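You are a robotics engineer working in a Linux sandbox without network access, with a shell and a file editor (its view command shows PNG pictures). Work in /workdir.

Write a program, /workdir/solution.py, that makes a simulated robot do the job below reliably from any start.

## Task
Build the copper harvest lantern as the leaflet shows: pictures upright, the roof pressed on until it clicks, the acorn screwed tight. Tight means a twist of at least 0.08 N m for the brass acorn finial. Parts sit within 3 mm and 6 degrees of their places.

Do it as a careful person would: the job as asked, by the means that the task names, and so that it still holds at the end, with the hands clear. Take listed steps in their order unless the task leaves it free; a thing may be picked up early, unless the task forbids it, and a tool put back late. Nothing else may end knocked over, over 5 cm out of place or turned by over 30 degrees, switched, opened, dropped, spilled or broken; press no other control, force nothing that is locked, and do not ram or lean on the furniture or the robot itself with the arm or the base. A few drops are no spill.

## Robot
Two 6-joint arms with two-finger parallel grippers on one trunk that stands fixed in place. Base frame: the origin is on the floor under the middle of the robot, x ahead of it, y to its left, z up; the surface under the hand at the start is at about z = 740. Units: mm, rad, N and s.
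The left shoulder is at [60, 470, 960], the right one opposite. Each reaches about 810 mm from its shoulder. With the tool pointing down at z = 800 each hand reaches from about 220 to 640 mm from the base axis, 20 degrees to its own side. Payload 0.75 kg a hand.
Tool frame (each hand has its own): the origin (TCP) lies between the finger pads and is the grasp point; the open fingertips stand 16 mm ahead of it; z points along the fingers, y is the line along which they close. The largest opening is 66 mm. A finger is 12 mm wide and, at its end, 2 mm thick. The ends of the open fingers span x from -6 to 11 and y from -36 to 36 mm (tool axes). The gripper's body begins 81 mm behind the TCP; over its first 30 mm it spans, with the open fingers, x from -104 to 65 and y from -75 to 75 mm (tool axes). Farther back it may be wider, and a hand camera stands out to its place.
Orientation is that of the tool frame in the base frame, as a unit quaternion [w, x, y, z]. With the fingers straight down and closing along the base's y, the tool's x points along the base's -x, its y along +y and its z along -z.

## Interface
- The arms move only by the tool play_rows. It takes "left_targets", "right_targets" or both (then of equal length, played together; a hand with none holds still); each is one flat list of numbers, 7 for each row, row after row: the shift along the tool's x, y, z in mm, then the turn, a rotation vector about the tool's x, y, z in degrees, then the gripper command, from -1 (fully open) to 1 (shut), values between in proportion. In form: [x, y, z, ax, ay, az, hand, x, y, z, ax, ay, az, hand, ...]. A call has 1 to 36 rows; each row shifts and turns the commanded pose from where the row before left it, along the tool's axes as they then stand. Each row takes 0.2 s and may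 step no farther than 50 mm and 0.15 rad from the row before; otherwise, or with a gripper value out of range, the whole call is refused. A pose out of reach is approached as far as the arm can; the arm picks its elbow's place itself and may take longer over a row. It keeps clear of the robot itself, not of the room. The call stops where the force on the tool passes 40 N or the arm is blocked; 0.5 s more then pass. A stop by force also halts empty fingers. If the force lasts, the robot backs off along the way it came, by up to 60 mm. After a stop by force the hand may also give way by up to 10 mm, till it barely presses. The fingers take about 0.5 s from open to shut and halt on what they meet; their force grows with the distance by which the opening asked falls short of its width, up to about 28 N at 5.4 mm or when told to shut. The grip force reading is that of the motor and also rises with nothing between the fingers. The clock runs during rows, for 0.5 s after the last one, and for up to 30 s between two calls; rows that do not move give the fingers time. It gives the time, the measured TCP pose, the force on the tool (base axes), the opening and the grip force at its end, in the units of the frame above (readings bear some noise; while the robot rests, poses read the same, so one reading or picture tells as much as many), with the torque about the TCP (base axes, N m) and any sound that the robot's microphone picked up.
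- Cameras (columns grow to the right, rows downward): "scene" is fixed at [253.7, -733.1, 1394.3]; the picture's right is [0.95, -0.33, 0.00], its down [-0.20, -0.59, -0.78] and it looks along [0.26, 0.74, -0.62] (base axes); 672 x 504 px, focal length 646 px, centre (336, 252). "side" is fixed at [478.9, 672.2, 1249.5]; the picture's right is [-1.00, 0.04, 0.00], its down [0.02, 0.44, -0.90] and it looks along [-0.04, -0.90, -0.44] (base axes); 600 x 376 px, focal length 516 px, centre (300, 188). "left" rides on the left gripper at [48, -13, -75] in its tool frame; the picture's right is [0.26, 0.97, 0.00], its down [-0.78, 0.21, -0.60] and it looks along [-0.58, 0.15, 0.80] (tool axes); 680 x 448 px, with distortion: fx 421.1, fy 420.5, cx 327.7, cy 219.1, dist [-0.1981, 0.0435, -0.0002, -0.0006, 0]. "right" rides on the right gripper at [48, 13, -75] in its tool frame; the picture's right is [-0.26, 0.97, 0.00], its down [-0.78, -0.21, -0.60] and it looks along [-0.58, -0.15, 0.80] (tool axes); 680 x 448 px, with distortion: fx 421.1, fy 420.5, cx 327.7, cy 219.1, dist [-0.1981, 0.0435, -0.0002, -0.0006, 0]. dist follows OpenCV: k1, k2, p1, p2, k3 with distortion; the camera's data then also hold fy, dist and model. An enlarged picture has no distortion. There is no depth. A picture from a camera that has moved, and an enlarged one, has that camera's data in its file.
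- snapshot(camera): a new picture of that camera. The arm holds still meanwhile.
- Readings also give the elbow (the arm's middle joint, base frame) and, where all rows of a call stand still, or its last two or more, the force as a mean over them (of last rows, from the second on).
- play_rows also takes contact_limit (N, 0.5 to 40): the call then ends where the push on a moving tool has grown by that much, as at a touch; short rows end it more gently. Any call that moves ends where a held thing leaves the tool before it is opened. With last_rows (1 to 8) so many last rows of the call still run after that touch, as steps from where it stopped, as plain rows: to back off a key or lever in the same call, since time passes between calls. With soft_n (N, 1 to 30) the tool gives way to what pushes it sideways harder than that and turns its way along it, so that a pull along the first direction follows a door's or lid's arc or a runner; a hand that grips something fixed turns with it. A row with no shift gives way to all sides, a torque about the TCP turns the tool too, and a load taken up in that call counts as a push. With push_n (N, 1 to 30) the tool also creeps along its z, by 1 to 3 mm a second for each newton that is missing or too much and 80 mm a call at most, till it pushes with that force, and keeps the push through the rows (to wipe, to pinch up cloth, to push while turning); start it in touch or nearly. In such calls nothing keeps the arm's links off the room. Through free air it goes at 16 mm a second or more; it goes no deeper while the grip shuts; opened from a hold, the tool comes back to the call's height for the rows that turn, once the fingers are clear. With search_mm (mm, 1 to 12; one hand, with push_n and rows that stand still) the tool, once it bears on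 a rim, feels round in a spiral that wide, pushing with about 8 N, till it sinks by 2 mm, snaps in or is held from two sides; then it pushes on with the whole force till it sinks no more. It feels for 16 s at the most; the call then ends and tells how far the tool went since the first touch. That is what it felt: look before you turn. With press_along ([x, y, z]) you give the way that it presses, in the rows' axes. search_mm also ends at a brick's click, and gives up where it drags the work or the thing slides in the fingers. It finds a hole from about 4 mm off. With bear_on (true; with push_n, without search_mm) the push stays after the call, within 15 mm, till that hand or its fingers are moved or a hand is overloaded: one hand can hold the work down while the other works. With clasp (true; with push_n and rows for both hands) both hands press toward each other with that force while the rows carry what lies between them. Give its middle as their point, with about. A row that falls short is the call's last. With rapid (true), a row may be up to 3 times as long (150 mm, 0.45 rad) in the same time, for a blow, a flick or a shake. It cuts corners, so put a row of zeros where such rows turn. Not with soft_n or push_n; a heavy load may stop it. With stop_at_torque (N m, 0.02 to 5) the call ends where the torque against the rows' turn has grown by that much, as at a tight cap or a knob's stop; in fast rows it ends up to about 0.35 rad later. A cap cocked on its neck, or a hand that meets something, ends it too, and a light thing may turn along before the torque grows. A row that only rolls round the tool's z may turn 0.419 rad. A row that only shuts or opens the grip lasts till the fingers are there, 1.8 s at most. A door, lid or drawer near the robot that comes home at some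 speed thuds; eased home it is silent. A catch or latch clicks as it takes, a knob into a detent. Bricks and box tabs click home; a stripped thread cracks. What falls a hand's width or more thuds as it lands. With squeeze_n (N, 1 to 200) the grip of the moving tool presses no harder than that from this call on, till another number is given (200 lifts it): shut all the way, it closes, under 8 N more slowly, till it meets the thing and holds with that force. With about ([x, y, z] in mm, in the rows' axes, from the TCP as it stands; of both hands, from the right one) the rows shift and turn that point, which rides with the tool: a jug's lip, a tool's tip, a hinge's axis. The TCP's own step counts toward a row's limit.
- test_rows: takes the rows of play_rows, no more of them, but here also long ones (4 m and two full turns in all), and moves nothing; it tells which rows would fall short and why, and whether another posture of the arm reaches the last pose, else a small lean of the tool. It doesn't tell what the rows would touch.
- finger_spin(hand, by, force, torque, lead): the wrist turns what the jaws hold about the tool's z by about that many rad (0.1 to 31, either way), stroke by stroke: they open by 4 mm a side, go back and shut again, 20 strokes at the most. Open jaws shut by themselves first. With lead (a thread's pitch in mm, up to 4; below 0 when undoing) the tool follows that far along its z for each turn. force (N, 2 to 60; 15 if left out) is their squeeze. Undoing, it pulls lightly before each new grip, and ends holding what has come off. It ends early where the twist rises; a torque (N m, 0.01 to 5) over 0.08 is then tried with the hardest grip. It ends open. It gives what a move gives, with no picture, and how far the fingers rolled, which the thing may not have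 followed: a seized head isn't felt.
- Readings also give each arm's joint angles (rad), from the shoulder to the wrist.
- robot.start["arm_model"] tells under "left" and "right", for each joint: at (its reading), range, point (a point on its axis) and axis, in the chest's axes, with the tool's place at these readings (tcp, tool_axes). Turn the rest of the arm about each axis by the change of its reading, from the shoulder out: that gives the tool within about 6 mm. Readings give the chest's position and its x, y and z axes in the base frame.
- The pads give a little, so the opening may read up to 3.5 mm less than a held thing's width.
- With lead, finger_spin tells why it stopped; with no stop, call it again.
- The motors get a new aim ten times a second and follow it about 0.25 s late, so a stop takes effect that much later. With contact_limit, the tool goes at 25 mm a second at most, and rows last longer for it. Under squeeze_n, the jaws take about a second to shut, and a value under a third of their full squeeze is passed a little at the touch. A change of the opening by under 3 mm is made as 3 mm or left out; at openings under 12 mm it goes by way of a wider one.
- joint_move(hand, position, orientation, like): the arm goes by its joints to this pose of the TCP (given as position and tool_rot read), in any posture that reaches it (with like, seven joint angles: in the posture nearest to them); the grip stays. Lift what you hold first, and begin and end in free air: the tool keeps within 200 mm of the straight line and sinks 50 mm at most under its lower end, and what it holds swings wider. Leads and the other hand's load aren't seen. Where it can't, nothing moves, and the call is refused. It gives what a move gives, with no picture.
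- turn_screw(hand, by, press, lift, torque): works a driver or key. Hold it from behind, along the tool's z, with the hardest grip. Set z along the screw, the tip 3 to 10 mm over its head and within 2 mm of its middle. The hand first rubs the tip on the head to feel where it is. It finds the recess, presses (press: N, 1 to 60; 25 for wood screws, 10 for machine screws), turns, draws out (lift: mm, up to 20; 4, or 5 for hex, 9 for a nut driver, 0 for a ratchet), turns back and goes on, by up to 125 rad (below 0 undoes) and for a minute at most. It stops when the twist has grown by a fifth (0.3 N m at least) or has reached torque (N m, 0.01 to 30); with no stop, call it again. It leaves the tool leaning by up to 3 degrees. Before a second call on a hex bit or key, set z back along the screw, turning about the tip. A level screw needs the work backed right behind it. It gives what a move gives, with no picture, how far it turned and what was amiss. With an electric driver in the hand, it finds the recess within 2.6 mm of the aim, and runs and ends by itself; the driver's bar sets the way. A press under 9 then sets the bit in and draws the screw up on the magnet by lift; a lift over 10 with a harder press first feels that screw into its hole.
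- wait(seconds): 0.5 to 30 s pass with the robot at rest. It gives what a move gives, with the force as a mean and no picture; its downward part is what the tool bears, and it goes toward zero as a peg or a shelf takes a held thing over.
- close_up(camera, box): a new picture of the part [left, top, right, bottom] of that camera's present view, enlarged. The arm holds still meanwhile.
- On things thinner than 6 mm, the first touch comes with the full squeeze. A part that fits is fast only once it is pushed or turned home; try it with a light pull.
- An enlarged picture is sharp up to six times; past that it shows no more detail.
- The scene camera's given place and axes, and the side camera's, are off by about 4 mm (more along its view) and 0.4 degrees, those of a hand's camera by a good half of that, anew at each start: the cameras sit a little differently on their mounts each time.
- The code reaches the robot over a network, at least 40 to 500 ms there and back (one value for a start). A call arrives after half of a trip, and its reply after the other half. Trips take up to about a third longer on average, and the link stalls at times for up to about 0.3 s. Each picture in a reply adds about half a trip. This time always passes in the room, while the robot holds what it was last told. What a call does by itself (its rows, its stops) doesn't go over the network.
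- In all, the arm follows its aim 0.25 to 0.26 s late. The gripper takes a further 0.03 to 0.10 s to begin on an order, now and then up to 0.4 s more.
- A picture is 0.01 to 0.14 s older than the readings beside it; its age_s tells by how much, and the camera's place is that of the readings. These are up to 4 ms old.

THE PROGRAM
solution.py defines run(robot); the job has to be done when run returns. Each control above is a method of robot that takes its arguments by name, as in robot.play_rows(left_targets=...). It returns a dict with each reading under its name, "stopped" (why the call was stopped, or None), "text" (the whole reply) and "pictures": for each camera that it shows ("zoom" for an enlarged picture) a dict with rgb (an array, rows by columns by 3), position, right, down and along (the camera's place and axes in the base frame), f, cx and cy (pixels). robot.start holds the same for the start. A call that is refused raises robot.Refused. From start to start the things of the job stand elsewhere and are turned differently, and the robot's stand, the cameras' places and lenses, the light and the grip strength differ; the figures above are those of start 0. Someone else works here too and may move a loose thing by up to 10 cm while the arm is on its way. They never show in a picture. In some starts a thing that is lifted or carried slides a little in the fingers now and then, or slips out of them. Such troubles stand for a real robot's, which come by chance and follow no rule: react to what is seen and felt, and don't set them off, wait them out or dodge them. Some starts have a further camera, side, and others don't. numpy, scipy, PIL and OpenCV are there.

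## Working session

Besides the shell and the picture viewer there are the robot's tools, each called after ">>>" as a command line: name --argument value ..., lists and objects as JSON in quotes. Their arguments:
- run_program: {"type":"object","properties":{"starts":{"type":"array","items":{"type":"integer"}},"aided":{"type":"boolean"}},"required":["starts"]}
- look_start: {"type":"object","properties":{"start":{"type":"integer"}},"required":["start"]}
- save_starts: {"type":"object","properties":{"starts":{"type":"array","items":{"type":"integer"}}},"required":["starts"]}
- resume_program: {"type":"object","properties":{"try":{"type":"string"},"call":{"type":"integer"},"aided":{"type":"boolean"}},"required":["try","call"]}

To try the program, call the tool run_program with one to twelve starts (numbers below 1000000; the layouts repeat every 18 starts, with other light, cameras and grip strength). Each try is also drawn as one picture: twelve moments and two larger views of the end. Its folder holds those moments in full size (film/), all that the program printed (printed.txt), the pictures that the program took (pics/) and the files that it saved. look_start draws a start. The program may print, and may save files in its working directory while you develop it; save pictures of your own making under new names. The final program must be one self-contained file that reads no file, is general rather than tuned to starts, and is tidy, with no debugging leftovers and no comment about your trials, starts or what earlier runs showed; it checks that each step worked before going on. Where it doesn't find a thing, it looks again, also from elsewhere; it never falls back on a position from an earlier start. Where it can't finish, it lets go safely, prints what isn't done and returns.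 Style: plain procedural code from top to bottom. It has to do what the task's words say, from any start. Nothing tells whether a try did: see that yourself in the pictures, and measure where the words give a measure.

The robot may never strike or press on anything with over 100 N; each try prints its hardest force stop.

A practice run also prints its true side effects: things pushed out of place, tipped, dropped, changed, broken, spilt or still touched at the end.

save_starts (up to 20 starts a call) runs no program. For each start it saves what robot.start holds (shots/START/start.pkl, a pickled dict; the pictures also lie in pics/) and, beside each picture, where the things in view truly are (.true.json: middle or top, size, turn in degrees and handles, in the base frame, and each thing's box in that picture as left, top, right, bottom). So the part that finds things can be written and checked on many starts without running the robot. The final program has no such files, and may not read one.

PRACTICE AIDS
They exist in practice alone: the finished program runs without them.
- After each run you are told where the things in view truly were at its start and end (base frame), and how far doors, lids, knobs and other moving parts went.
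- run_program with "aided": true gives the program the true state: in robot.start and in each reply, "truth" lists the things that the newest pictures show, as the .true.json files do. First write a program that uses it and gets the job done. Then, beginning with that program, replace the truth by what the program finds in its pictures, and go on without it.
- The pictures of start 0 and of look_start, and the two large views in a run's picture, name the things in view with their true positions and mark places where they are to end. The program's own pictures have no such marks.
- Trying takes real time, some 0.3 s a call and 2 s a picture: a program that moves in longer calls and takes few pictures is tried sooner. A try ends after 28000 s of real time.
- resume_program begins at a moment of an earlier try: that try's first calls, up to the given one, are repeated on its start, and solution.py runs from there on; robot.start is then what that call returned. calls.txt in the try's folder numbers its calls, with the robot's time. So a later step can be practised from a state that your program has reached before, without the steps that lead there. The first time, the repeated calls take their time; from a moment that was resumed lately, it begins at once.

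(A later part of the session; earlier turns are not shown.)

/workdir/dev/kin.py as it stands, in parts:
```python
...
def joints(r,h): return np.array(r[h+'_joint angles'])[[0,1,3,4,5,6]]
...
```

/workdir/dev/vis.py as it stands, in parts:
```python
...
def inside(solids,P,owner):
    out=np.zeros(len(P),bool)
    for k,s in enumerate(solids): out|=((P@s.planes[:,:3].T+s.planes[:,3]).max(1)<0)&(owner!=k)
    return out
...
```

View /tmp/m.png

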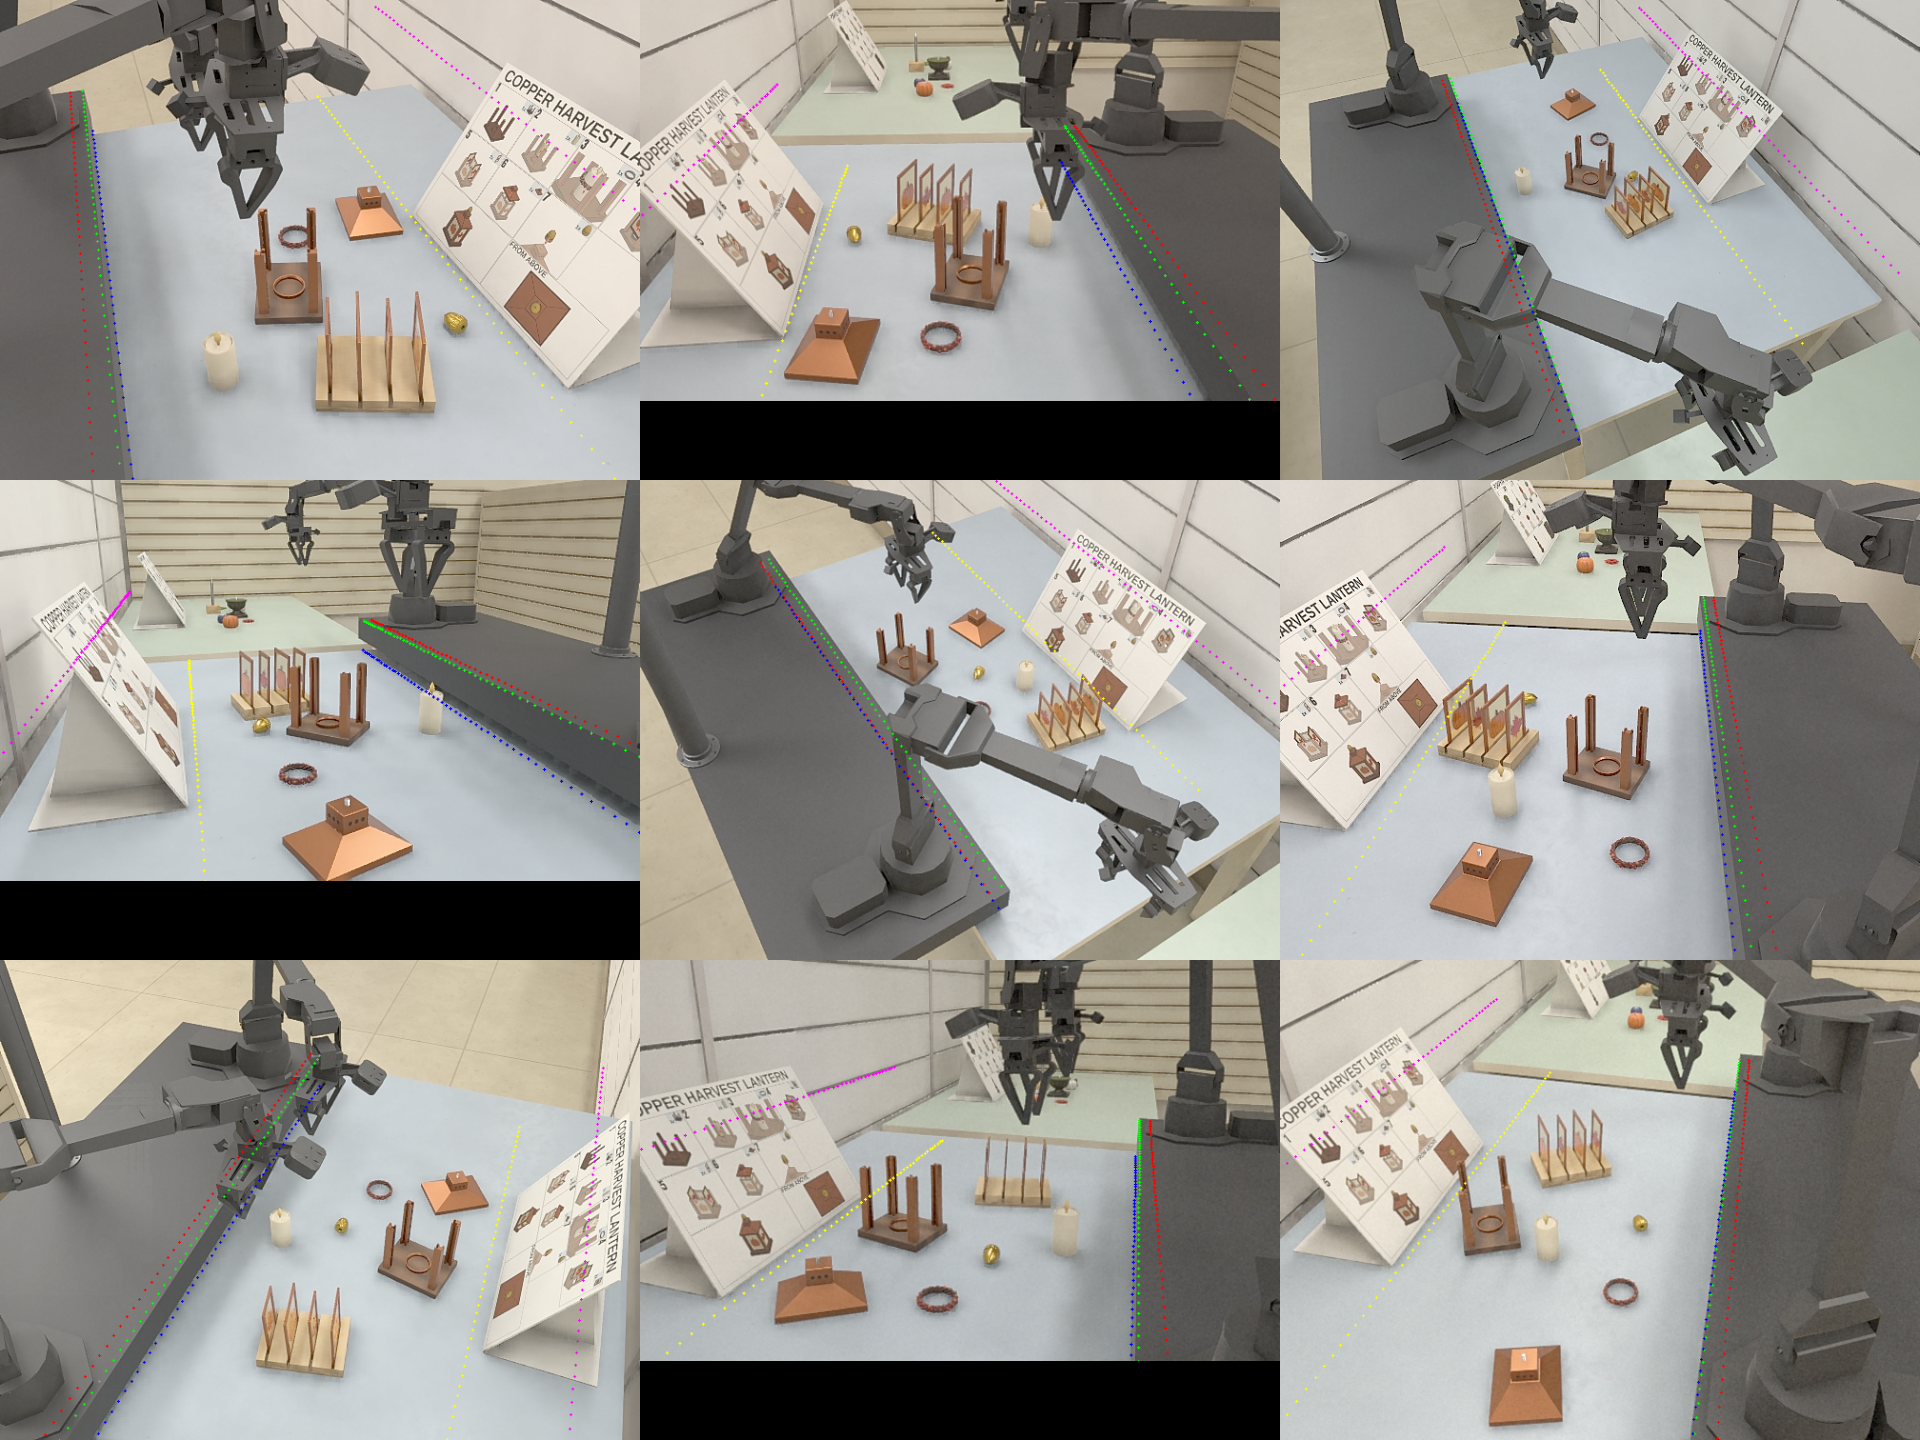

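```bash
mkdir -p /workdir/src; cd /workdir/src
cat > 10_geometry.py <<'E'
"""Builds the copper harvest lantern: candle, berry ring, four panes, roof and acorn.

The program finds the parts by fitting their shapes to the edges in its pictures, calibrates both
arms against those parts, and then sets each part in place while the other hand's camera watches.
Lengths are in mm and angles in rad. A pose is a 4 x 4 matrix in the base frame.
"""
from itertools import product
from types import SimpleNamespace as Record

import cv2
import numpy as np
from scipy import ndimage
from scipy.spatial import ConvexHull
from scipy.spatial.transform import Rotation

TABLE = 740.0
SIGNS = (1, -1)


class Trouble(Exception):
    """A step did not work out as planned."""


# ---------------------------------------------------------------- poses

def pose(position=(0, 0, 0), rotation=np.eye(3)):
    result = np.eye(4)
    result[:3, :3] = rotation
    result[:3, 3] = position
    return result


def shift(x=0.0, y=0.0, z=0.0):
    return pose((x, y, z))


def motion(vector):
    """The pose for three shifts and a rotation vector."""
    return pose(vector[:3], cv2.Rodrigues(np.array(vector[3:], float))[0])


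def spin(x=0.0, y=0.0, z=0.0):
    return motion((0, 0, 0, x, y, z))


def inverse(a):
    return pose(-a[:3, 3] @ a[:3, :3], a[:3, :3].T)


def between(a, b):
    """The shifts and the rotation vector that lead from a to b, in the axes of a."""
    step = inverse(a) @ b
    return np.r_[step[:3, 3], Rotation.from_matrix(step[:3, :3]).as_rotvec()]


def carry(a, points):
    return points @ a[:3, :3].T + a[:3, 3]


def length(vectors):
    return np.linalg.norm(vectors, axis=-1)


def unit(vectors):
    return vectors / (length(vectors)[..., None] + 1e-12)


def heading(a):
    return np.arctan2(a[1, 0], a[0, 0])


def on_table(x, y, yaw=0.0):
    return shift(x, y, TABLE) @ spin(z=yaw)


def slopes(function, at):
    """The Jacobian of a vector function."""
    here = function(at)
    return np.array([(function(at + 1e-5 * e) - here) / 1e-5 for e in np.eye(len(at))]).T


def unknown(*sigma):
    """Numbers to be estimated, each expected within its sigma of zero."""
    return Record(sigma=np.hstack(sigma).astype(float), value=np.zeros(len(np.hstack(sigma))))


E
cat > 20_arms.py <<'E'
# ---------------------------------------------------------------- arms

UPPER_ARM, FOREARM, HAND, BEND = 305.85, 300.0, 199.75, 0.19595
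LOWEST = np.array([-1.6, -1.3, 0.2, -2.6, 0.2, -2.98])
HIGHEST = np.array([1.9, 1.19, 2.9, 2.6, 2.15, 2.98])
FRICTION = np.array([5.0, 12.0, 6.0, 3.0, 3.0, 4.5]) / 1000
WIDEST = 66.0
HAND_TO_TOOL = spin(y=np.pi / 2)

robot = None
arms = {}
cameras = {}
things = {}


def links(arm, q):
    """The elbow, the wrist and the tool's pose at these joint readings."""
    upper = spin(z=arm.side * q[0]) @ spin(y=q[1] + BEND)
    elbow = arm.shoulder + UPPER_ARM * upper[:3, 2]
    lower = upper @ spin(y=q[2] - BEND - np.pi / 2)
    wrist = elbow + FOREARM * lower[:3, 0]
    tool = lower @ spin(x=arm.side * q[3]) @ spin(y=q[4]) @ spin(x=arm.side * q[5]) @ HAND_TO_TOOL
    tool[:3, 3] = wrist + HAND * tool[:3, 2]
    return elbow, wrist, tool


def read_joints(arm, tool):
    """The joint readings at which the robot would report this tool pose."""
    wrist = tool[:3, 3] - HAND * tool[:3, 2] - arm.shoulder
    span = np.clip(length(wrist), 20, UPPER_ARM + FOREARM - 0.01)
    swing = np.arctan2(wrist[1], wrist[0])
    lean = (np.arctan2(length(wrist[:2]), wrist[2])
            - np.arccos((UPPER_ARM ** 2 + span ** 2 - FOREARM ** 2) / (2 * UPPER_ARM * span)))
    fold = np.pi - np.arccos((UPPER_ARM ** 2 + FOREARM ** 2 - span ** 2) / (2 * UPPER_ARM * FOREARM))
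    rest = (spin(z=swing) @ spin(y=lean + fold - np.pi / 2)).T @ tool @ HAND_TO_TOOL.T
    return np.array([arm.side * swing, lean - BEND, fold + BEND,
                     arm.side * np.arctan2(rest[1, 0], -rest[2, 0]), np.arccos(np.clip(rest[0, 0], -1, 1)),
                     arm.side * np.arctan2(rest[0, 1], rest[0, 2])])


def stand_error(arm, error):
    return pose(arm.shoulder) @ motion(error[:6]) @ pose(-arm.shoulder)


def tool_pose(arm, q=None, error=None):
    """Where the tool truly is, given the calibrated errors of the stand and the joints."""
    error = arm.error.value if error is None else error
    return stand_error(arm, error) @ links(arm, (arm.q if q is None else q) + error[6:12])[2]


def joints_for(arm, tool):
    """The joint readings at which the tool truly has this pose, or None if it is out of reach."""
    error = arm.error.value
    q = read_joints(arm, inverse(stand_error(arm, error)) @ tool)
    stretched = q[2] < BEND + 0.25
    q = q - error[6:12]
    return None if stretched or (q < LOWEST).any() or (q > HIGHEST).any() else q


def take_readings(reply):
    """Notes each arm's state. The joint angles are sharpened with the finer position readings."""
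    for name, arm in arms.items():
        def places(q):
            elbow, _, tool = links(arm, q)
            return np.r_[elbow, tool[:3, 3]]
        q = np.array(reply[name + "_joint angles"])[[0, 1, 3, 4, 5, 6]]
        slope = slopes(places, q)
        miss = np.r_[reply[name + "_elbow"], reply[name + "_position"]] - places(q)
        arm.q = q + np.linalg.solve(slope.T @ slope + (0.1 / 0.0012) ** 2 * np.eye(6), slope.T @ miss)
        arm.opening = reply[name + "_gripper_width"]
        arm.force = np.array(reply[name + "_contact_force"])
    return reply


def sag(arm, q):
    """How far each joint's command has to lie from the angle at which it is to rest."""
    elbow = UPPER_ARM * np.sin(q[1] + BEND)
    forearm = FOREARM * np.sin(q[1] + q[2])
    return arm.bias + np.array([0, -1.8e-5 * (3 * elbow + 2 * forearm), -3.3e-5 * forearm, 0, 0, 0])


def lose_aim(arm):
    """The robot has set its own command, which is now only known roughly."""
    arm.aim = links(arm, arm.q + sag(arm, arm.q))[2]
    arm.adrift = True


def regain_aim(arm):
    """Gives the present place as an absolute command, so that rows count from a known pose."""
    x, y, z, w = Rotation.from_matrix(arm.aim[:3, :3]).as_quat().tolist()
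    try:
        take_readings(robot.joint_move(hand=arm.name, position=arm.aim[:3, 3].tolist(), orientation=[w, x, y, z],
                                       like=np.insert(arm.q, 2, 0).tolist()))
        arm.adrift = False
    except robot.Refused:
        pass


def play(arm, aims, **options):
    """Commands these tool poses, a row each."""
    rows = []
    for aim in aims:
        step = between(arm.aim, aim)
        parts = int(max(length(step[:3]) / 49, length(step[3:]) / 0.148)) + 1
        for part in range(parts, 0, -1):
            step = between(arm.aim, aim) / part
            rows.append([*step[:3], *np.degrees(step[3:]), 1 - 2 * arm.asked / WIDEST])
            arm.aim = arm.aim @ motion(step)
    for first in range(0, len(rows), 36):
        targets = {arm.name + "_targets": np.ravel(rows[first:first + 36]).tolist()}
        reply = take_readings(robot.play_rows(**targets, **options))
        if reply["stopped"]:
            lose_aim(arm)
            break
    return reply


def follow(arm, path, free=True, **options):
    """Goes through these joint readings, leading each joint by its friction and its sag.

    At the end the lead is taken off, so that the joints stay put. In free air, what is left of
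    the way improves the estimates of friction and sag.
    """
    aims, way, last = [], np.zeros(6), arm.q
    for q in path:
        moving = np.abs(q - last) > 0.0007
        way, last = np.where(moving, np.sign(q - last), way), np.where(moving, q, last)
        aims.append(links(arm, q + sag(arm, q) + way * arm.friction)[2])
    goal = path[-1]
    reply = play(arm, aims + [aims[-1], links(arm, goal + sag(arm, goal))[2]], **options)
    if free and not reply["stopped"]:
        miss = np.clip(goal - arm.q, -0.02, 0.02) * np.abs(way)
        arm.bias += 0.5 * miss
        arm.friction = np.clip(arm.friction + 0.15 * miss * way, 0.4 * FRICTION, 2 * FRICTION)
    return reply


def shares(size):
    """The shares of a move of so many rows that are done after each row; it ends gently."""
    rows = int(np.ceil(size))
    return np.r_[np.arange(1, rows), rows - 0.35, rows] / rows if size > 0.3 else np.ones(1)


def swing(arm, a, b, pace):
    """Joint readings along the straight way in joint space, at most pace mm apart."""
    tools = [links(arm, a + (b - a) * t)[2] for t in np.linspace(0, 1, 5)]
    steps = np.array([between(p, q) for p, q in zip(tools, tools[1:])])
    size = 4 * max(length(steps[:, :3]).max(), 330 * length(steps[:, 3:]).max()) / pace
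    return [a + (b - a) * t for t in shares(size)]


def line(arm, a, b, pace):
    """Joint readings along the straight way between two tool poses, or None if out of reach."""
    step = between(a, b)
    size = max(length(step[:3]), 330 * length(step[3:])) / pace
    path = [joints_for(arm, a @ motion(step * t)) for t in shares(size)]
    if any(q is None for q in path) or np.abs(np.diff(path, axis=0)).max(initial=0) > 0.6:
        return None
    return path


def slide(arm, goal, pace=20, **options):
    path = line(arm, tool_pose(arm), goal, pace)
    if path is None:
        raise Trouble(f"the {arm.name} hand cannot reach that far")
    return follow(arm, path, **options)


def settle(arm, goal, within=0.6, ahead=0.0):
    """Corrects the tool until its point this far ahead of the TCP is within so many mm."""
    for _ in range(6):
        miss = between(goal @ shift(z=ahead), tool_pose(arm) @ shift(z=ahead))
        miss_in_room = goal[:3, :3] @ miss[:3]
        if max(length(miss_in_room[:2]), abs(miss_in_room[2]) / 2.5, 45 * length(miss[3:])) < within:
            break
        slide(arm, goal)


def set_jaws(arm, opening, **options):
    arm.asked = float(np.clip(opening, 0, WIDEST))
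    return play(arm, [arm.aim] * 2, **options)


def pause(seconds=0.5):
    return take_readings(robot.wait(seconds=seconds))


def picture_pose(picture):
    axes = np.c_[picture["right"], picture["down"], picture["along"]]
    return pose(picture["position"], Rotation.from_matrix(axes).as_matrix())


def meet_robot(the_robot):
    """Sets up the records of the arms and the cameras from the start readings."""
    global robot
    robot = the_robot
    for table in (arms, cameras, things):
        table.clear()
    for name, side in (("left", -1), ("right", 1)):
        error = unknown([6] * 3, [0.006] * 3, [0.015, 0.008, 0.008], [0.05] * 3, [3] * 3, [0.004] * 3)
        arms[name] = Record(name=name, side=side, shoulder=np.array([60.0, -470.0 * side, 960.0]), error=error,
                            bias=np.zeros(6), friction=FRICTION.copy(), asked=WIDEST, load=None, table=None)
    take_readings(robot.start)
    for name, picture in robot.start["pictures"].items():
        if name in arms:
            arm = cameras[name] = arms[name]
            arm.mount = inverse(links(arm, arm.q)[2]) @ picture_pose(picture)
            lose_aim(arm)
        else:
            cameras[name] = Record(name=name, error=unknown([6, 6, 10], [0.008] * 3), table=None)
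    arms["left"].other, arms["right"].other = arms["right"], arms["left"]


E
cat > 30_shapes.py <<'E'
# ---------------------------------------------------------------- shapes

BASE_TOP, COLLAR_TOP, POST_TOP = 16.0, 21.6, 128.0
PANE_HEIGHT, SLOT_FLOOR, SLOTS = 110.0, 8.0, (-57, -19, 19, 57)
PANE_HALF = {"wide": 44.3, "narrow": 32.3}
CHIMNEY_TOP, STUD_TOP = 56.2, 65.0
VOXEL, AURA = 2.0, 40.0


def solid(corners):
    """A convex solid: its face planes, and its edges with the normals on both sides."""
    corners = np.array(corners, float)
    hull = ConvexHull(corners)
    faces = hull.equations
    edges = [(*corners[np.delete(hull.simplices[f], k)], faces[f, :3], faces[g, :3])
             for f, near in enumerate(hull.neighbors) for k, g in enumerate(near)
             if g > f and faces[f, :3] @ faces[g, :3] < 0.99999]
    low, high = corners.min(0), corners.max(0)
    return Record(planes=faces[np.unique(faces.round(4), axis=0, return_index=True)[1]], edges=edges,
                  low=low, high=high, centre=(low + high) / 2, radius=length(high - low) / 2)


def block(xs, ys, zs, chamfer=(0, 0)):
    """A box whose top may be drawn in by a chamfer (inset, height)."""
    levels = ((zs[0], 0), (zs[1] - chamfer[1], 0), (zs[1], chamfer[0]))
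    return solid([(x, y, z) for z, inset in levels
                  for x in (min(xs) + inset, max(xs) - inset) for y in (min(ys) + inset, max(ys) - inset)])


def lathe(profile, sides=40, sector=(0, 2 * np.pi)):
    return solid([(r * np.cos(a), r * np.sin(a), z) for r, z in profile for a in np.linspace(*sector, sides + 1)])


def hoop(profile, sides=28):
    return [lathe(profile, 1, 2 * np.pi * np.array([k, k + 1]) / sides) for k in range(sides)]


def depth(one, points):
    """How far each point lies outside a solid; below zero inside."""
    return (points @ one.planes[:, :3].T + one.planes[:, 3]).max(-1)


def edge_points(solids, spacing=2.5):
    """Points along those edges of the solids that are edges of their union too."""
    rows = []
    for owner, one in enumerate(solids):
        for a, b, first, second in one.edges:
            count = max(1, round(length(b - a) / spacing))
            rows += [(*(a + (b - a) * t), *unit(b - a), *first, *second, length(b - a) / count / spacing, owner)
                     for t in (np.arange(count) + 0.5) / count]
    points, along, first, second, weight, owners = np.split(np.array(rows), [3, 6, 9, 12, 13], axis=1)
    cosine = (first * second).sum(1, keepdims=True)

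    def covered(normal, other, height):
        probes = points + 0.3 * unit(other - cosine * normal) + height * normal
        return np.any([(depth(one, probes) < 0) & (owners[:, 0] != k) for k, one in enumerate(solids)], axis=0)

    past_first, past_second = covered(first, second, -0.1), covered(second, first, -0.1)
    keep = ((covered(first, second, 0.1) | ~past_first) & (covered(second, first, 0.1) | ~past_second)
            & ~(past_first & past_second))
    first, second = np.where(past_second[:, None], second, first), np.where(past_first[:, None], first, second)
    return Record(points=points[keep], along=along[keep], first=first[keep], second=second[keep],
                  weight=np.minimum(weight[keep, 0], 1), sharp=cosine[keep, 0] < 0.8)


def thinned(points, spacing):
    return points[np.unique(np.floor(points / spacing), axis=0, return_index=True)[1]]


def make_shape(solids, colour, turns, rests=(np.eye(4),), filling=()):
    """A thing's shape: edges to match, a field of distances, and points in its body and on its skin.

    It looks the same in so many turns about its axis (0 if round), and lies on a table in its rests.
    """
    bulk = solids + list(filling)
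    low, high = np.min([s.low for s in bulk], axis=0), np.max([s.high for s in bulk], axis=0)
    corner = VOXEL * np.floor((low - AURA) / VOXEL)
    grid = np.stack(np.meshgrid(*[np.arange(a, b + AURA, VOXEL) for a, b in zip(corner, high)], indexing="ij"), -1)
    full = np.zeros(grid.shape[:3], bool)
    for one in bulk:
        box = tuple(slice(int(a), int(b) + 2) for a, b in zip((one.low - corner) / VOXEL, (one.high - corner) / VOXEL))
        full[box] |= depth(one, grid[box]) < 0.8
    field = ndimage.distance_transform_edt(~full, VOXEL) - ndimage.distance_transform_edt(full, VOXEL) + VOXEL * full
    skin = grid[full & ~ndimage.binary_erosion(full)]
    return Record(solids=solids, bulk=bulk, edges=edge_points(solids), colour=np.array(colour), turns=turns,
                  rests=rests, low=low, high=high, centre=(low + high) / 2, radius=length(high - low) / 2,
                  corner=corner, field=field.astype(np.float32), skin=thinned(skin, 6), body=grid[full])


def frame_solids():
    arc = [(1 - np.cos(a), 1 - np.sin(a)) for a in np.radians([0, 30, 60, 90])]
    solids = [solid([(a * (62 - 2.6 * max(i, u)), b * (50 - 2.6 * max(i, v)), z) for a in SIGNS for b in SIGNS
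                     for u, v in ((0, 0.6), (0.6, 0)) for i, j in arc for z in (2.6 * j, BASE_TOP - 2.6 * j)])]
    for a, b in product(SIGNS, SIGNS):
        for xs, ys in (((45.7, 55), (33.7, 43)), ((41.1, 45.7), (38.4, 43)),
                       ((50.4, 55), (29.1, 33.7)), ((41.1, 45.7), (29.1, 33.7))):
            solids.append(block(a * np.array(xs), b * np.array(ys), (BASE_TOP, POST_TOP), (0.85, 4)))
    return solids + hoop([(r, z) for r in (20.8, 24.6) for z in (BASE_TOP, COLLAR_TOP)])


def roof_solids():
    levels = ((59.5, 47.5, 0), (59.5, 47.5, 9.8), (18.2, 18.2, 33.3))
    return [solid([(a * x, b * y, z) for x, y, z in levels for a in SIGNS for b in SIGNS]),
            block((-17.6, 17.6), (-17.6, 17.6), (32.3, CHIMNEY_TOP)),
            lathe([(2.4, CHIMNEY_TOP), (2.4, STUD_TOP)], 12)]


def holder_solids():
    ys = [-75] + [y + side for y in SLOTS for side in (-2.7, 2.7)] + [75]
    return [block((-55, 55), (-75, 75), (0, SLOT_FLOOR))] + [
        block((-55, 55), rib, (SLOT_FLOOR, 24)) for rib in zip(ys[::2], ys[1::2])]


def pane_shape(half):
    top, faces = PANE_HEIGHT, (-1.8, 1.8)
    border = [block(xs, faces, zs) for xs, zs in (((-half, 7 - half), (0, top)), ((half - 7, half), (0, top)),
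                                                  ((7 - half, half - 7), (0, 7)), ((7 - half, half - 7), (top - 7, top)))]
    return make_shape(border, (-0.6, 0.42, 0.42), 2, [shift(y=top / 2, z=1.8) @ spin(x=np.pi / 2)],
                      [block((7 - half, half - 7), (-0.9, 0.9), (7, top - 7))])


def make_shapes():
    """Colours are brightness, red over green and green over blue, as logarithms against the table."""
    upright = np.eye(4)
    candle = [lathe([(20, 0), (20, 72.5)]), lathe([(1.5, 69.5), (5, 82.7), (0, 94)], 12)]
    ring = hoop([(28.3, 2.1), (28.3, 9.6), (25.3, 11.6), (22.4, 9.6), (22.4, 2.1), (25.3, 0.1)])
    acorn = [lathe([(10, 0), (13.25, 2.7), (13.25, 11.8)], 24),
             lathe([(12.3, 11.8), (12.3, 17), (10.2, 26.2), (5.2, 32), (0, 36)], 24)]
    return {"frame": make_shape(frame_solids(), (-0.93, 0.36, 0.27), 2),
            "roof": make_shape(roof_solids(), (-0.7, 0.57, 0.47), 2),
            "holder": make_shape(holder_solids(), (-0.4, 0.24, 0.38), 2),
            "candle": make_shape(candle, (-0.1, 0.12, 0.23), 0, [upright, shift(-36, 0, 20) @ spin(y=np.pi / 2)]),
            "ring": make_shape(ring, (-1.0, 0.41, 0.14), 0),
            "acorn": make_shape(acorn, (-0.55, 0.26, 0.88), 0, [shift(-17, 0, 14.3) @ spin(y=1.69), upright]),
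            "wide": pane_shape(PANE_HALF["wide"]), "narrow": pane_shape(PANE_HALF["narrow"])}


SHAPES = make_shapes()


def new_thing(name, kind, place, where="table"):
    """Where a thing is: on the "table", in the "holder", in a "hand" or in the "lantern"."""
    return Record(name=name, kind=kind, shape=SHAPES[kind], pose=place, where=where)


def middle(thing):
    return carry(thing.pose, thing.shape.centre)


E
cd /workdir; export OMP_NUM_THREADS=1; cat src/[123]0_*.py > /tmp/s.py; time python3 -c "
exec(open('/tmp/s.py').read())
for k,s in SHAPES.items(): print(k,len(s.edges.points),len(s.skin),s.field.shape)
import pickle
class R: pass
r=R(); r.start=pickle.load(open('shots/0/start.pkl','rb')); meet_robot(r)
for a in arms.values(): print(a.q,read_joints(a,links(a,a.q)[2]),r.start['arm_model'][a.name]['at'],a.mount.round(3))
"
```

```text
frame 4292 1558 (102, 90, 104)
roof 676 947 (100, 88, 73)
holder 1250 1654 (96, 116, 52)
candle 1360 372 (60, 60, 87)
ring 392 140 (70, 70, 46)
acorn 600 96 (54, 54, 58)
wide 600 428 (86, 42, 95)
narrow 520 336 (74, 42, 95)
[ 9.42401839e-01  4.68864905e-01  1.21739657e+00 -1.45719171e-03
  1.47909253e+00  9.37000000e-01] [ 9.42401839e-01  4.68864905e-01  1.21739657e+00 -1.45719171e-03
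  1.47909253e+00  9.37000000e-01] [0.94178, 0.46967, 0.0, 1.21684, 0.00035, 1.47952, 0.93724] [[  0.259  -0.776  -0.575  46.634]
 [  0.966   0.208   0.154 -12.742]
 [  0.     -0.595   0.804 -75.117]
 [  0.      0.      0.      1.   ]]
[6.89799620e-01 6.04239997e-02 1.47713206e+00 1.20225601e-03
 1.62444357e+00 6.88000000e-01] [6.89799620e-01 6.04239997e-02 1.47713206e+00 1.20225601e-03
 1.62444357e+00 6.88000000e-01] [0.69132, 0.06021, 0.0, 1.47725, -0.00052, 1.62473, 0.68801] [[-2.5500e-01 -7.7500e-01 -5.7800e-01  4.6948e+01]
 [ 9.6700e-01 -2.0300e-01 -1.5300e-01  1.3210e+01]
 [ 1.0000e-03 -5.9800e-01  8.0200e-01 -7.6083e+01]
 [ 0.0000e+00  0.0000e+00  0.0000e+00  1.0000e+00]]
real	0m1.187s
user	0m0.998s
sys	0m0.131s
```

```bash
cd /workdir; export OMP_NUM_THREADS=1; python3 -c "
exec(open('/tmp/s.py').read())
import pickle
np.set_printoptions(precision=2,suppress=True,linewidth=220)
class R: pass
for st in (2,5):
  r=R(); r.start=pickle.load(open(f'shots/{st}/start.pkl','rb')); meet_robot(r)
  D=pickle.load(open(f'runs/006_start{st}/data.pkl','rb'))['pics']
  for h,a in arms.items():
    out=[];o2=[];o3=[]
    for p in D:
        if p['cam']!=h: continue
        rd=p['reading']; take_readings(rd); out.append(between(links(a,a.q)[2]@a.mount,picture_pose(p))*[1,1,1,1e3,1e3,1e3])
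        q=np.array(rd[h+'_joint angles'])[[0,1,3,4,5,6]]; e,_,t=links(a,q); o2.append(np.r_[e-rd[h+'_elbow'],t[:3,3]-rd[h+'_position']])
        o3.append(between(t@a.mount,picture_pose(p))*[1,1,1,1e3,1e3,1e3])
    print(st,h,a.mount[:3,3],'mean',np.mean(out,0),'sd',np.std(out,0),'raw sd',np.std(o3,0),'fk-vs-pos',np.std(o2,0))
  print(np.array(out)[:8])
for st in range(18):
  r=R(); r.start=pickle.load(open(f'shots/{st}/start.pkl','rb')); meet_robot(r)
  print(st,[ (inverse(links(a,np.array(r.start['arm_model'][h]['at'])[[0,1,3,4,5,6]])[2])@picture_pose(r.start['pictures'][h]))[:3,3] for h,a in arms.items()],[a.mount[:3,3] for a in arms.values()])
"
```

```text
2 left [ 48.29 -12.03 -75.3 ] mean [-0.74 -0.11  0.31 -1.9  -1.41 -1.29] sd [0.63 0.77 0.56 2.15 2.54 2.27] raw sd [0.68 0.76 0.67 1.92 2.08 2.3 ] fk-vs-pos [0.34 0.3  0.29 0.24 0.24 0.36]
2 right [ 48.67  13.48 -76.32] mean [ 0.28  0.69  0.76 -0.24 -0.34 -1.05] sd [0.71 0.76 0.62 1.89 2.56 2.28] raw sd [0.75 0.78 0.62 2.16 2.15 2.01] fk-vs-pos [0.38 0.36 0.33 0.24 0.26 0.29]
[[ 0.05  1.63  2.12 -1.3   0.97 -1.12]
 [-0.16  1.73  0.54  3.8  -1.08  1.96]
 [ 1.46  0.33  1.16 -5.03 -9.7   2.29]
 [-1.5  -0.14  0.23  1.24 -3.39 -0.81]
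 [-0.13  0.06  0.22  0.41 -0.88 -1.53]
 [ 0.28 -0.58  0.6   0.4   1.51 -1.32]
 [ 0.28  0.53  0.3  -0.8   0.61 -1.38]
 [ 0.6   0.43 -0.02 -1.21  1.06 -1.53]]
5 left [ 48.48 -12.37 -75.13] mean [-0.77  0.27  0.21 -0.03 -0.87 -1.36] sd [0.72 0.5  0.43 2.11 2.14 1.42] raw sd [0.72 0.55 0.54 1.83 2.39 1.38] fk-vs-pos [0.31 0.33 0.28 0.29 0.3  0.31]
5 right [ 48.94  12.28 -76.39] mean [ 0.95  0.37  0.48 -2.65  0.48  1.13] sd [1.04 0.77 0.44 2.51 1.72 2.5 ] raw sd [1.04 0.87 0.5  2.2  1.62 2.15] fk-vs-pos [0.33 0.39 0.27 0.3  0.26 0.32]
[[ 0.69  1.84  0.85 -0.83 -0.23  0.08]
 [ 1.83  1.6   1.07 -1.75 -1.55  3.18]
 [ 2.16  0.15  0.76 -2.65  2.03  6.04]
 [ 1.1   1.39  0.12 -5.26 -0.87 -2.31]
 [-0.69  0.48  0.8  -0.49 -0.53  2.04]
 [ 1.63  1.15  0.66 -3.9   0.31 -0.36]
 [ 1.81  1.79  0.67 -1.96  0.41 -1.55]
 [ 1.34  1.11  0.41  0.55  3.    3.83]]
0 [array([ 46.77, -12.65, -75.24]), array([ 46.63,  13.06, -76.1 ])] [array([ 46.63, -12.74, -75.12]), array([ 46.95,  13.21, -76.08])]
1 [array([ 46.92, -12.09, -75.24]), array([ 46.76,  13.62, -76.52])] [array([ 46.82, -12.13, -75.25]), array([ 46.7 ,  13.65, -76.52])]
2 [array([ 48.21, -12.01, -75.22]), array([ 48.53,  13.59, -76.34])] [array([ 48.29, -12.03, -75.3 ]), array([ 48.67,  13.48, -76.32])]
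3 [array([ 48.26, -12.5 , -75.04]), array([ 48.9 ,  12.99, -75.98])] [array([ 48.74, -12.49, -75.18]), array([ 48.92,  13.18, -75.81])]
4 [array([ 47.22, -12.84, -75.16]), array([ 46.97,  12.45, -76.06])] [array([ 47.08, -12.92, -75.  ]), array([ 47.13,  12.56, -76.1 ])]
5 [array([ 48.4 , -12.44, -75.19]), array([ 48.87,  12.26, -76.46])] [array([ 48.48, -12.37, -75.13]), array([ 48.94,  12.28, -76.39])]
6 [array([ 47.27, -13.59, -75.21]), array([ 47.18,  11.52, -76.21])] [array([ 47.39, -13.63, -75.22]), array([ 47.27,  11.47, -76.2 ])]
7 [array([ 47.46, -13.03, -75.23]), array([ 46.93,  12.22, -75.76])] [array([ 47.65, -13.1 , -75.19]), array([ 47.04,  12.12, -75.74])]
8 [array([ 48.28, -13.12, -75.12]), array([ 48.42,  12.03, -76.12])] [array([ 48.39, -13.07, -75.24]), array([ 48.35,  12.13, -76.22])]
9 [array([ 46.99, -13.2 , -75.24]), array([ 46.43,  12.3 , -76.03])] [array([ 47.28, -13.2 , -75.26]), array([ 46.35,  12.28, -75.91])]
10 [array([ 47.22, -12.05, -75.17]), array([ 47.07,  13.57, -75.93])] [array([ 47.42, -11.99, -75.32]), array([ 47.15,  13.55, -75.9 ])]
11 [array([ 48.27, -12.99, -75.23]), array([ 48.38,  11.93, -76.01])] [array([ 48.05, -13.11, -75.15]), array([ 48.7 ,  12.04, -75.87])]
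12 [array([ 48.54, -12.64, -75.2 ]), array([ 49.  ,  12.65, -76.26])] [array([ 48.42, -12.6 , -75.21]), array([ 49.13,  12.7 , -76.18])]
13 [array([ 48.3 , -13.12, -75.23]), array([ 48.34,  11.83, -76.29])] [array([ 48.26, -13.04, -75.29]), array([ 48.13,  11.8 , -76.07])]
14 [array([ 47.32, -12.05, -75.18]), array([ 47.2 ,  13.25, -75.94])] [array([ 47.45, -12.  , -75.3 ]), array([ 47.26,  13.2 , -75.93])]
15 [array([ 48.13, -12.53, -74.94]), array([ 48.78,  12.62, -76.06])] [array([ 48.08, -12.7 , -75.04]), array([ 48.97,  12.6 , -75.99])]
16 [array([ 48.26, -12.82, -75.16]), array([ 48.33,  12.18, -76.02])] [array([ 48.48, -13.  , -75.02]), array([ 48.31,  12.  , -76.11])]
17 [array([ 48.28, -12.29, -75.04]), array([ 48.5 ,  13.  , -76.07])] [array([ 48.41, -12.27, -75.22]), array([ 48.39,  13.01, -76.09])]
```

```bash
cd /workdir; export OMP_NUM_THREADS=1; python3 -c "
exec(open('/tmp/s.py').read())
import pickle
from scipy.optimize import least_squares
np.set_printoptions(precision=2,suppress=True,linewidth=220)
class R: pass
K=np.array([1,1,1,1e3,1e3,1e3])
for st in (2,5):
  r=R(); r.start=pickle.load(open(f'shots/{st}/start.pkl','rb')); meet_robot(r)
  D=pickle.load(open(f'runs/006_start{st}/data.pkl','rb'))['pics']
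  for h,a in arms.items():
    d=[]
    for p in D:
        if p['cam']!=h: continue
        take_readings(p['reading']); d.append((links(a,a.q)[2],picture_pose(p),a.q.copy()))
    f=lambda x:np.array([between(pose(x[:3])@t@a.mount@motion(x[3:]),c)*K for t,c,q in d])
    s=least_squares(lambda x:(f(x)*[1,1,1,.3,.3,.3]).ravel(),np.zeros(9),loss='soft_l1',f_scale=.3,x_scale='jac'); m=a.mount@motion(s.x[3:])
    print(st,h,'world',s.x[:3],'mount',m[:3,3],'sd',f(s.x).std(0))
    dq=np.array([read_joints(a,pose(-s.x[:3])@c@inverse(m))-q for t,c,q in d])*1e3; print(dq.std(0)); 
  print(dq[:10])
" ; sed -n 1,12p runs/006_start2/calls.txt
```

```text
2 left world [-0.48  0.61  0.07] mount [ 47.77 -12.82 -75.01] sd [0.42 0.46 0.57 2.15 2.54 2.27]
[1.06 1.72 2.82 2.65 1.97 2.84]
2 right world [-0.84  0.79  1.15] mount [ 47.81  12.84 -75.1 ] sd [0.38 0.4  0.34 1.89 2.56 2.28]
[0.77 2.22 3.09 1.79 2.67 2.42]
[[ 0.76  1.24 -0.99  1.07  0.31 -0.38]
 [ 0.16  4.11 -6.45 -2.42  5.78  2.52]
 [-1.85 -7.09  7.02  1.58 -6.87  5.96]
 [-0.28 -0.59  1.29  3.08 -0.22  1.53]
 [-0.78  1.64 -2.59  0.73  1.96 -0.38]
 [-0.62 -1.39  4.47  1.1  -2.69 -1.77]
 [-0.85  0.1  -0.85 -0.01  0.22 -1.36]
 [ 0.03 -0.63 -0.58  0.28  0.21 -0.93]
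 [ 0.33 -0.44  0.85 -1.13 -0.5   0.64]
 [-0.19  1.28 -2.13  2.68  2.04 -4.5 ]]
5 left world [-0.88  0.05  0.51] mount [ 47.7  -12.7  -74.63] sd [0.3  0.38 0.38 2.11 2.14 1.42]
[0.8  2.03 3.74 2.01 2.43 1.69]
5 right world [-1.17 -0.34  1.33] mount [ 47.86  12.7  -74.85] sd [0.5  0.38 0.42 2.51 1.72 2.5 ]
[1.11 2.42 4.41 2.34 2.91 2.18]
[[  0.1   -1.06   0.4    0.18  -1.3   -0.27]
 [ -0.43  -2.94   4.96  -0.42  -2.75   3.21]
 [ -0.66   1.08  -0.02   3.48   1.79   1.12]
 [ -1.29   2.99  -8.7    3.87   4.11  -2.49]
 [ -0.07  -1.38   3.22   1.64  -2.91   0.92]
 [ -0.14  -0.76   0.07   1.72  -0.23  -1.95]
 [  1.67  -2.14   1.74  -0.48  -0.87  -0.28]
 [  1.07   2.11  -3.82  -3.43   5.38   2.77]
 [ -0.94   5.32 -11.99   5.01   7.2   -2.79]
 [ -0.     0.13   0.15   0.3    1.23   3.55]]
1 5.0 s play_rows
2 8.4 s play_rows
3 14.6 s play_rows
4 14.9 s snapshot
5 18.2 s play_rows
6 18.6 s snapshot
7 22.9 s play_rows
8 23.3 s snapshot
9 25.7 s play_rows
10 26.1 s snapshot
11 28.8 s play_rows
12 29.2 s snapshot
```

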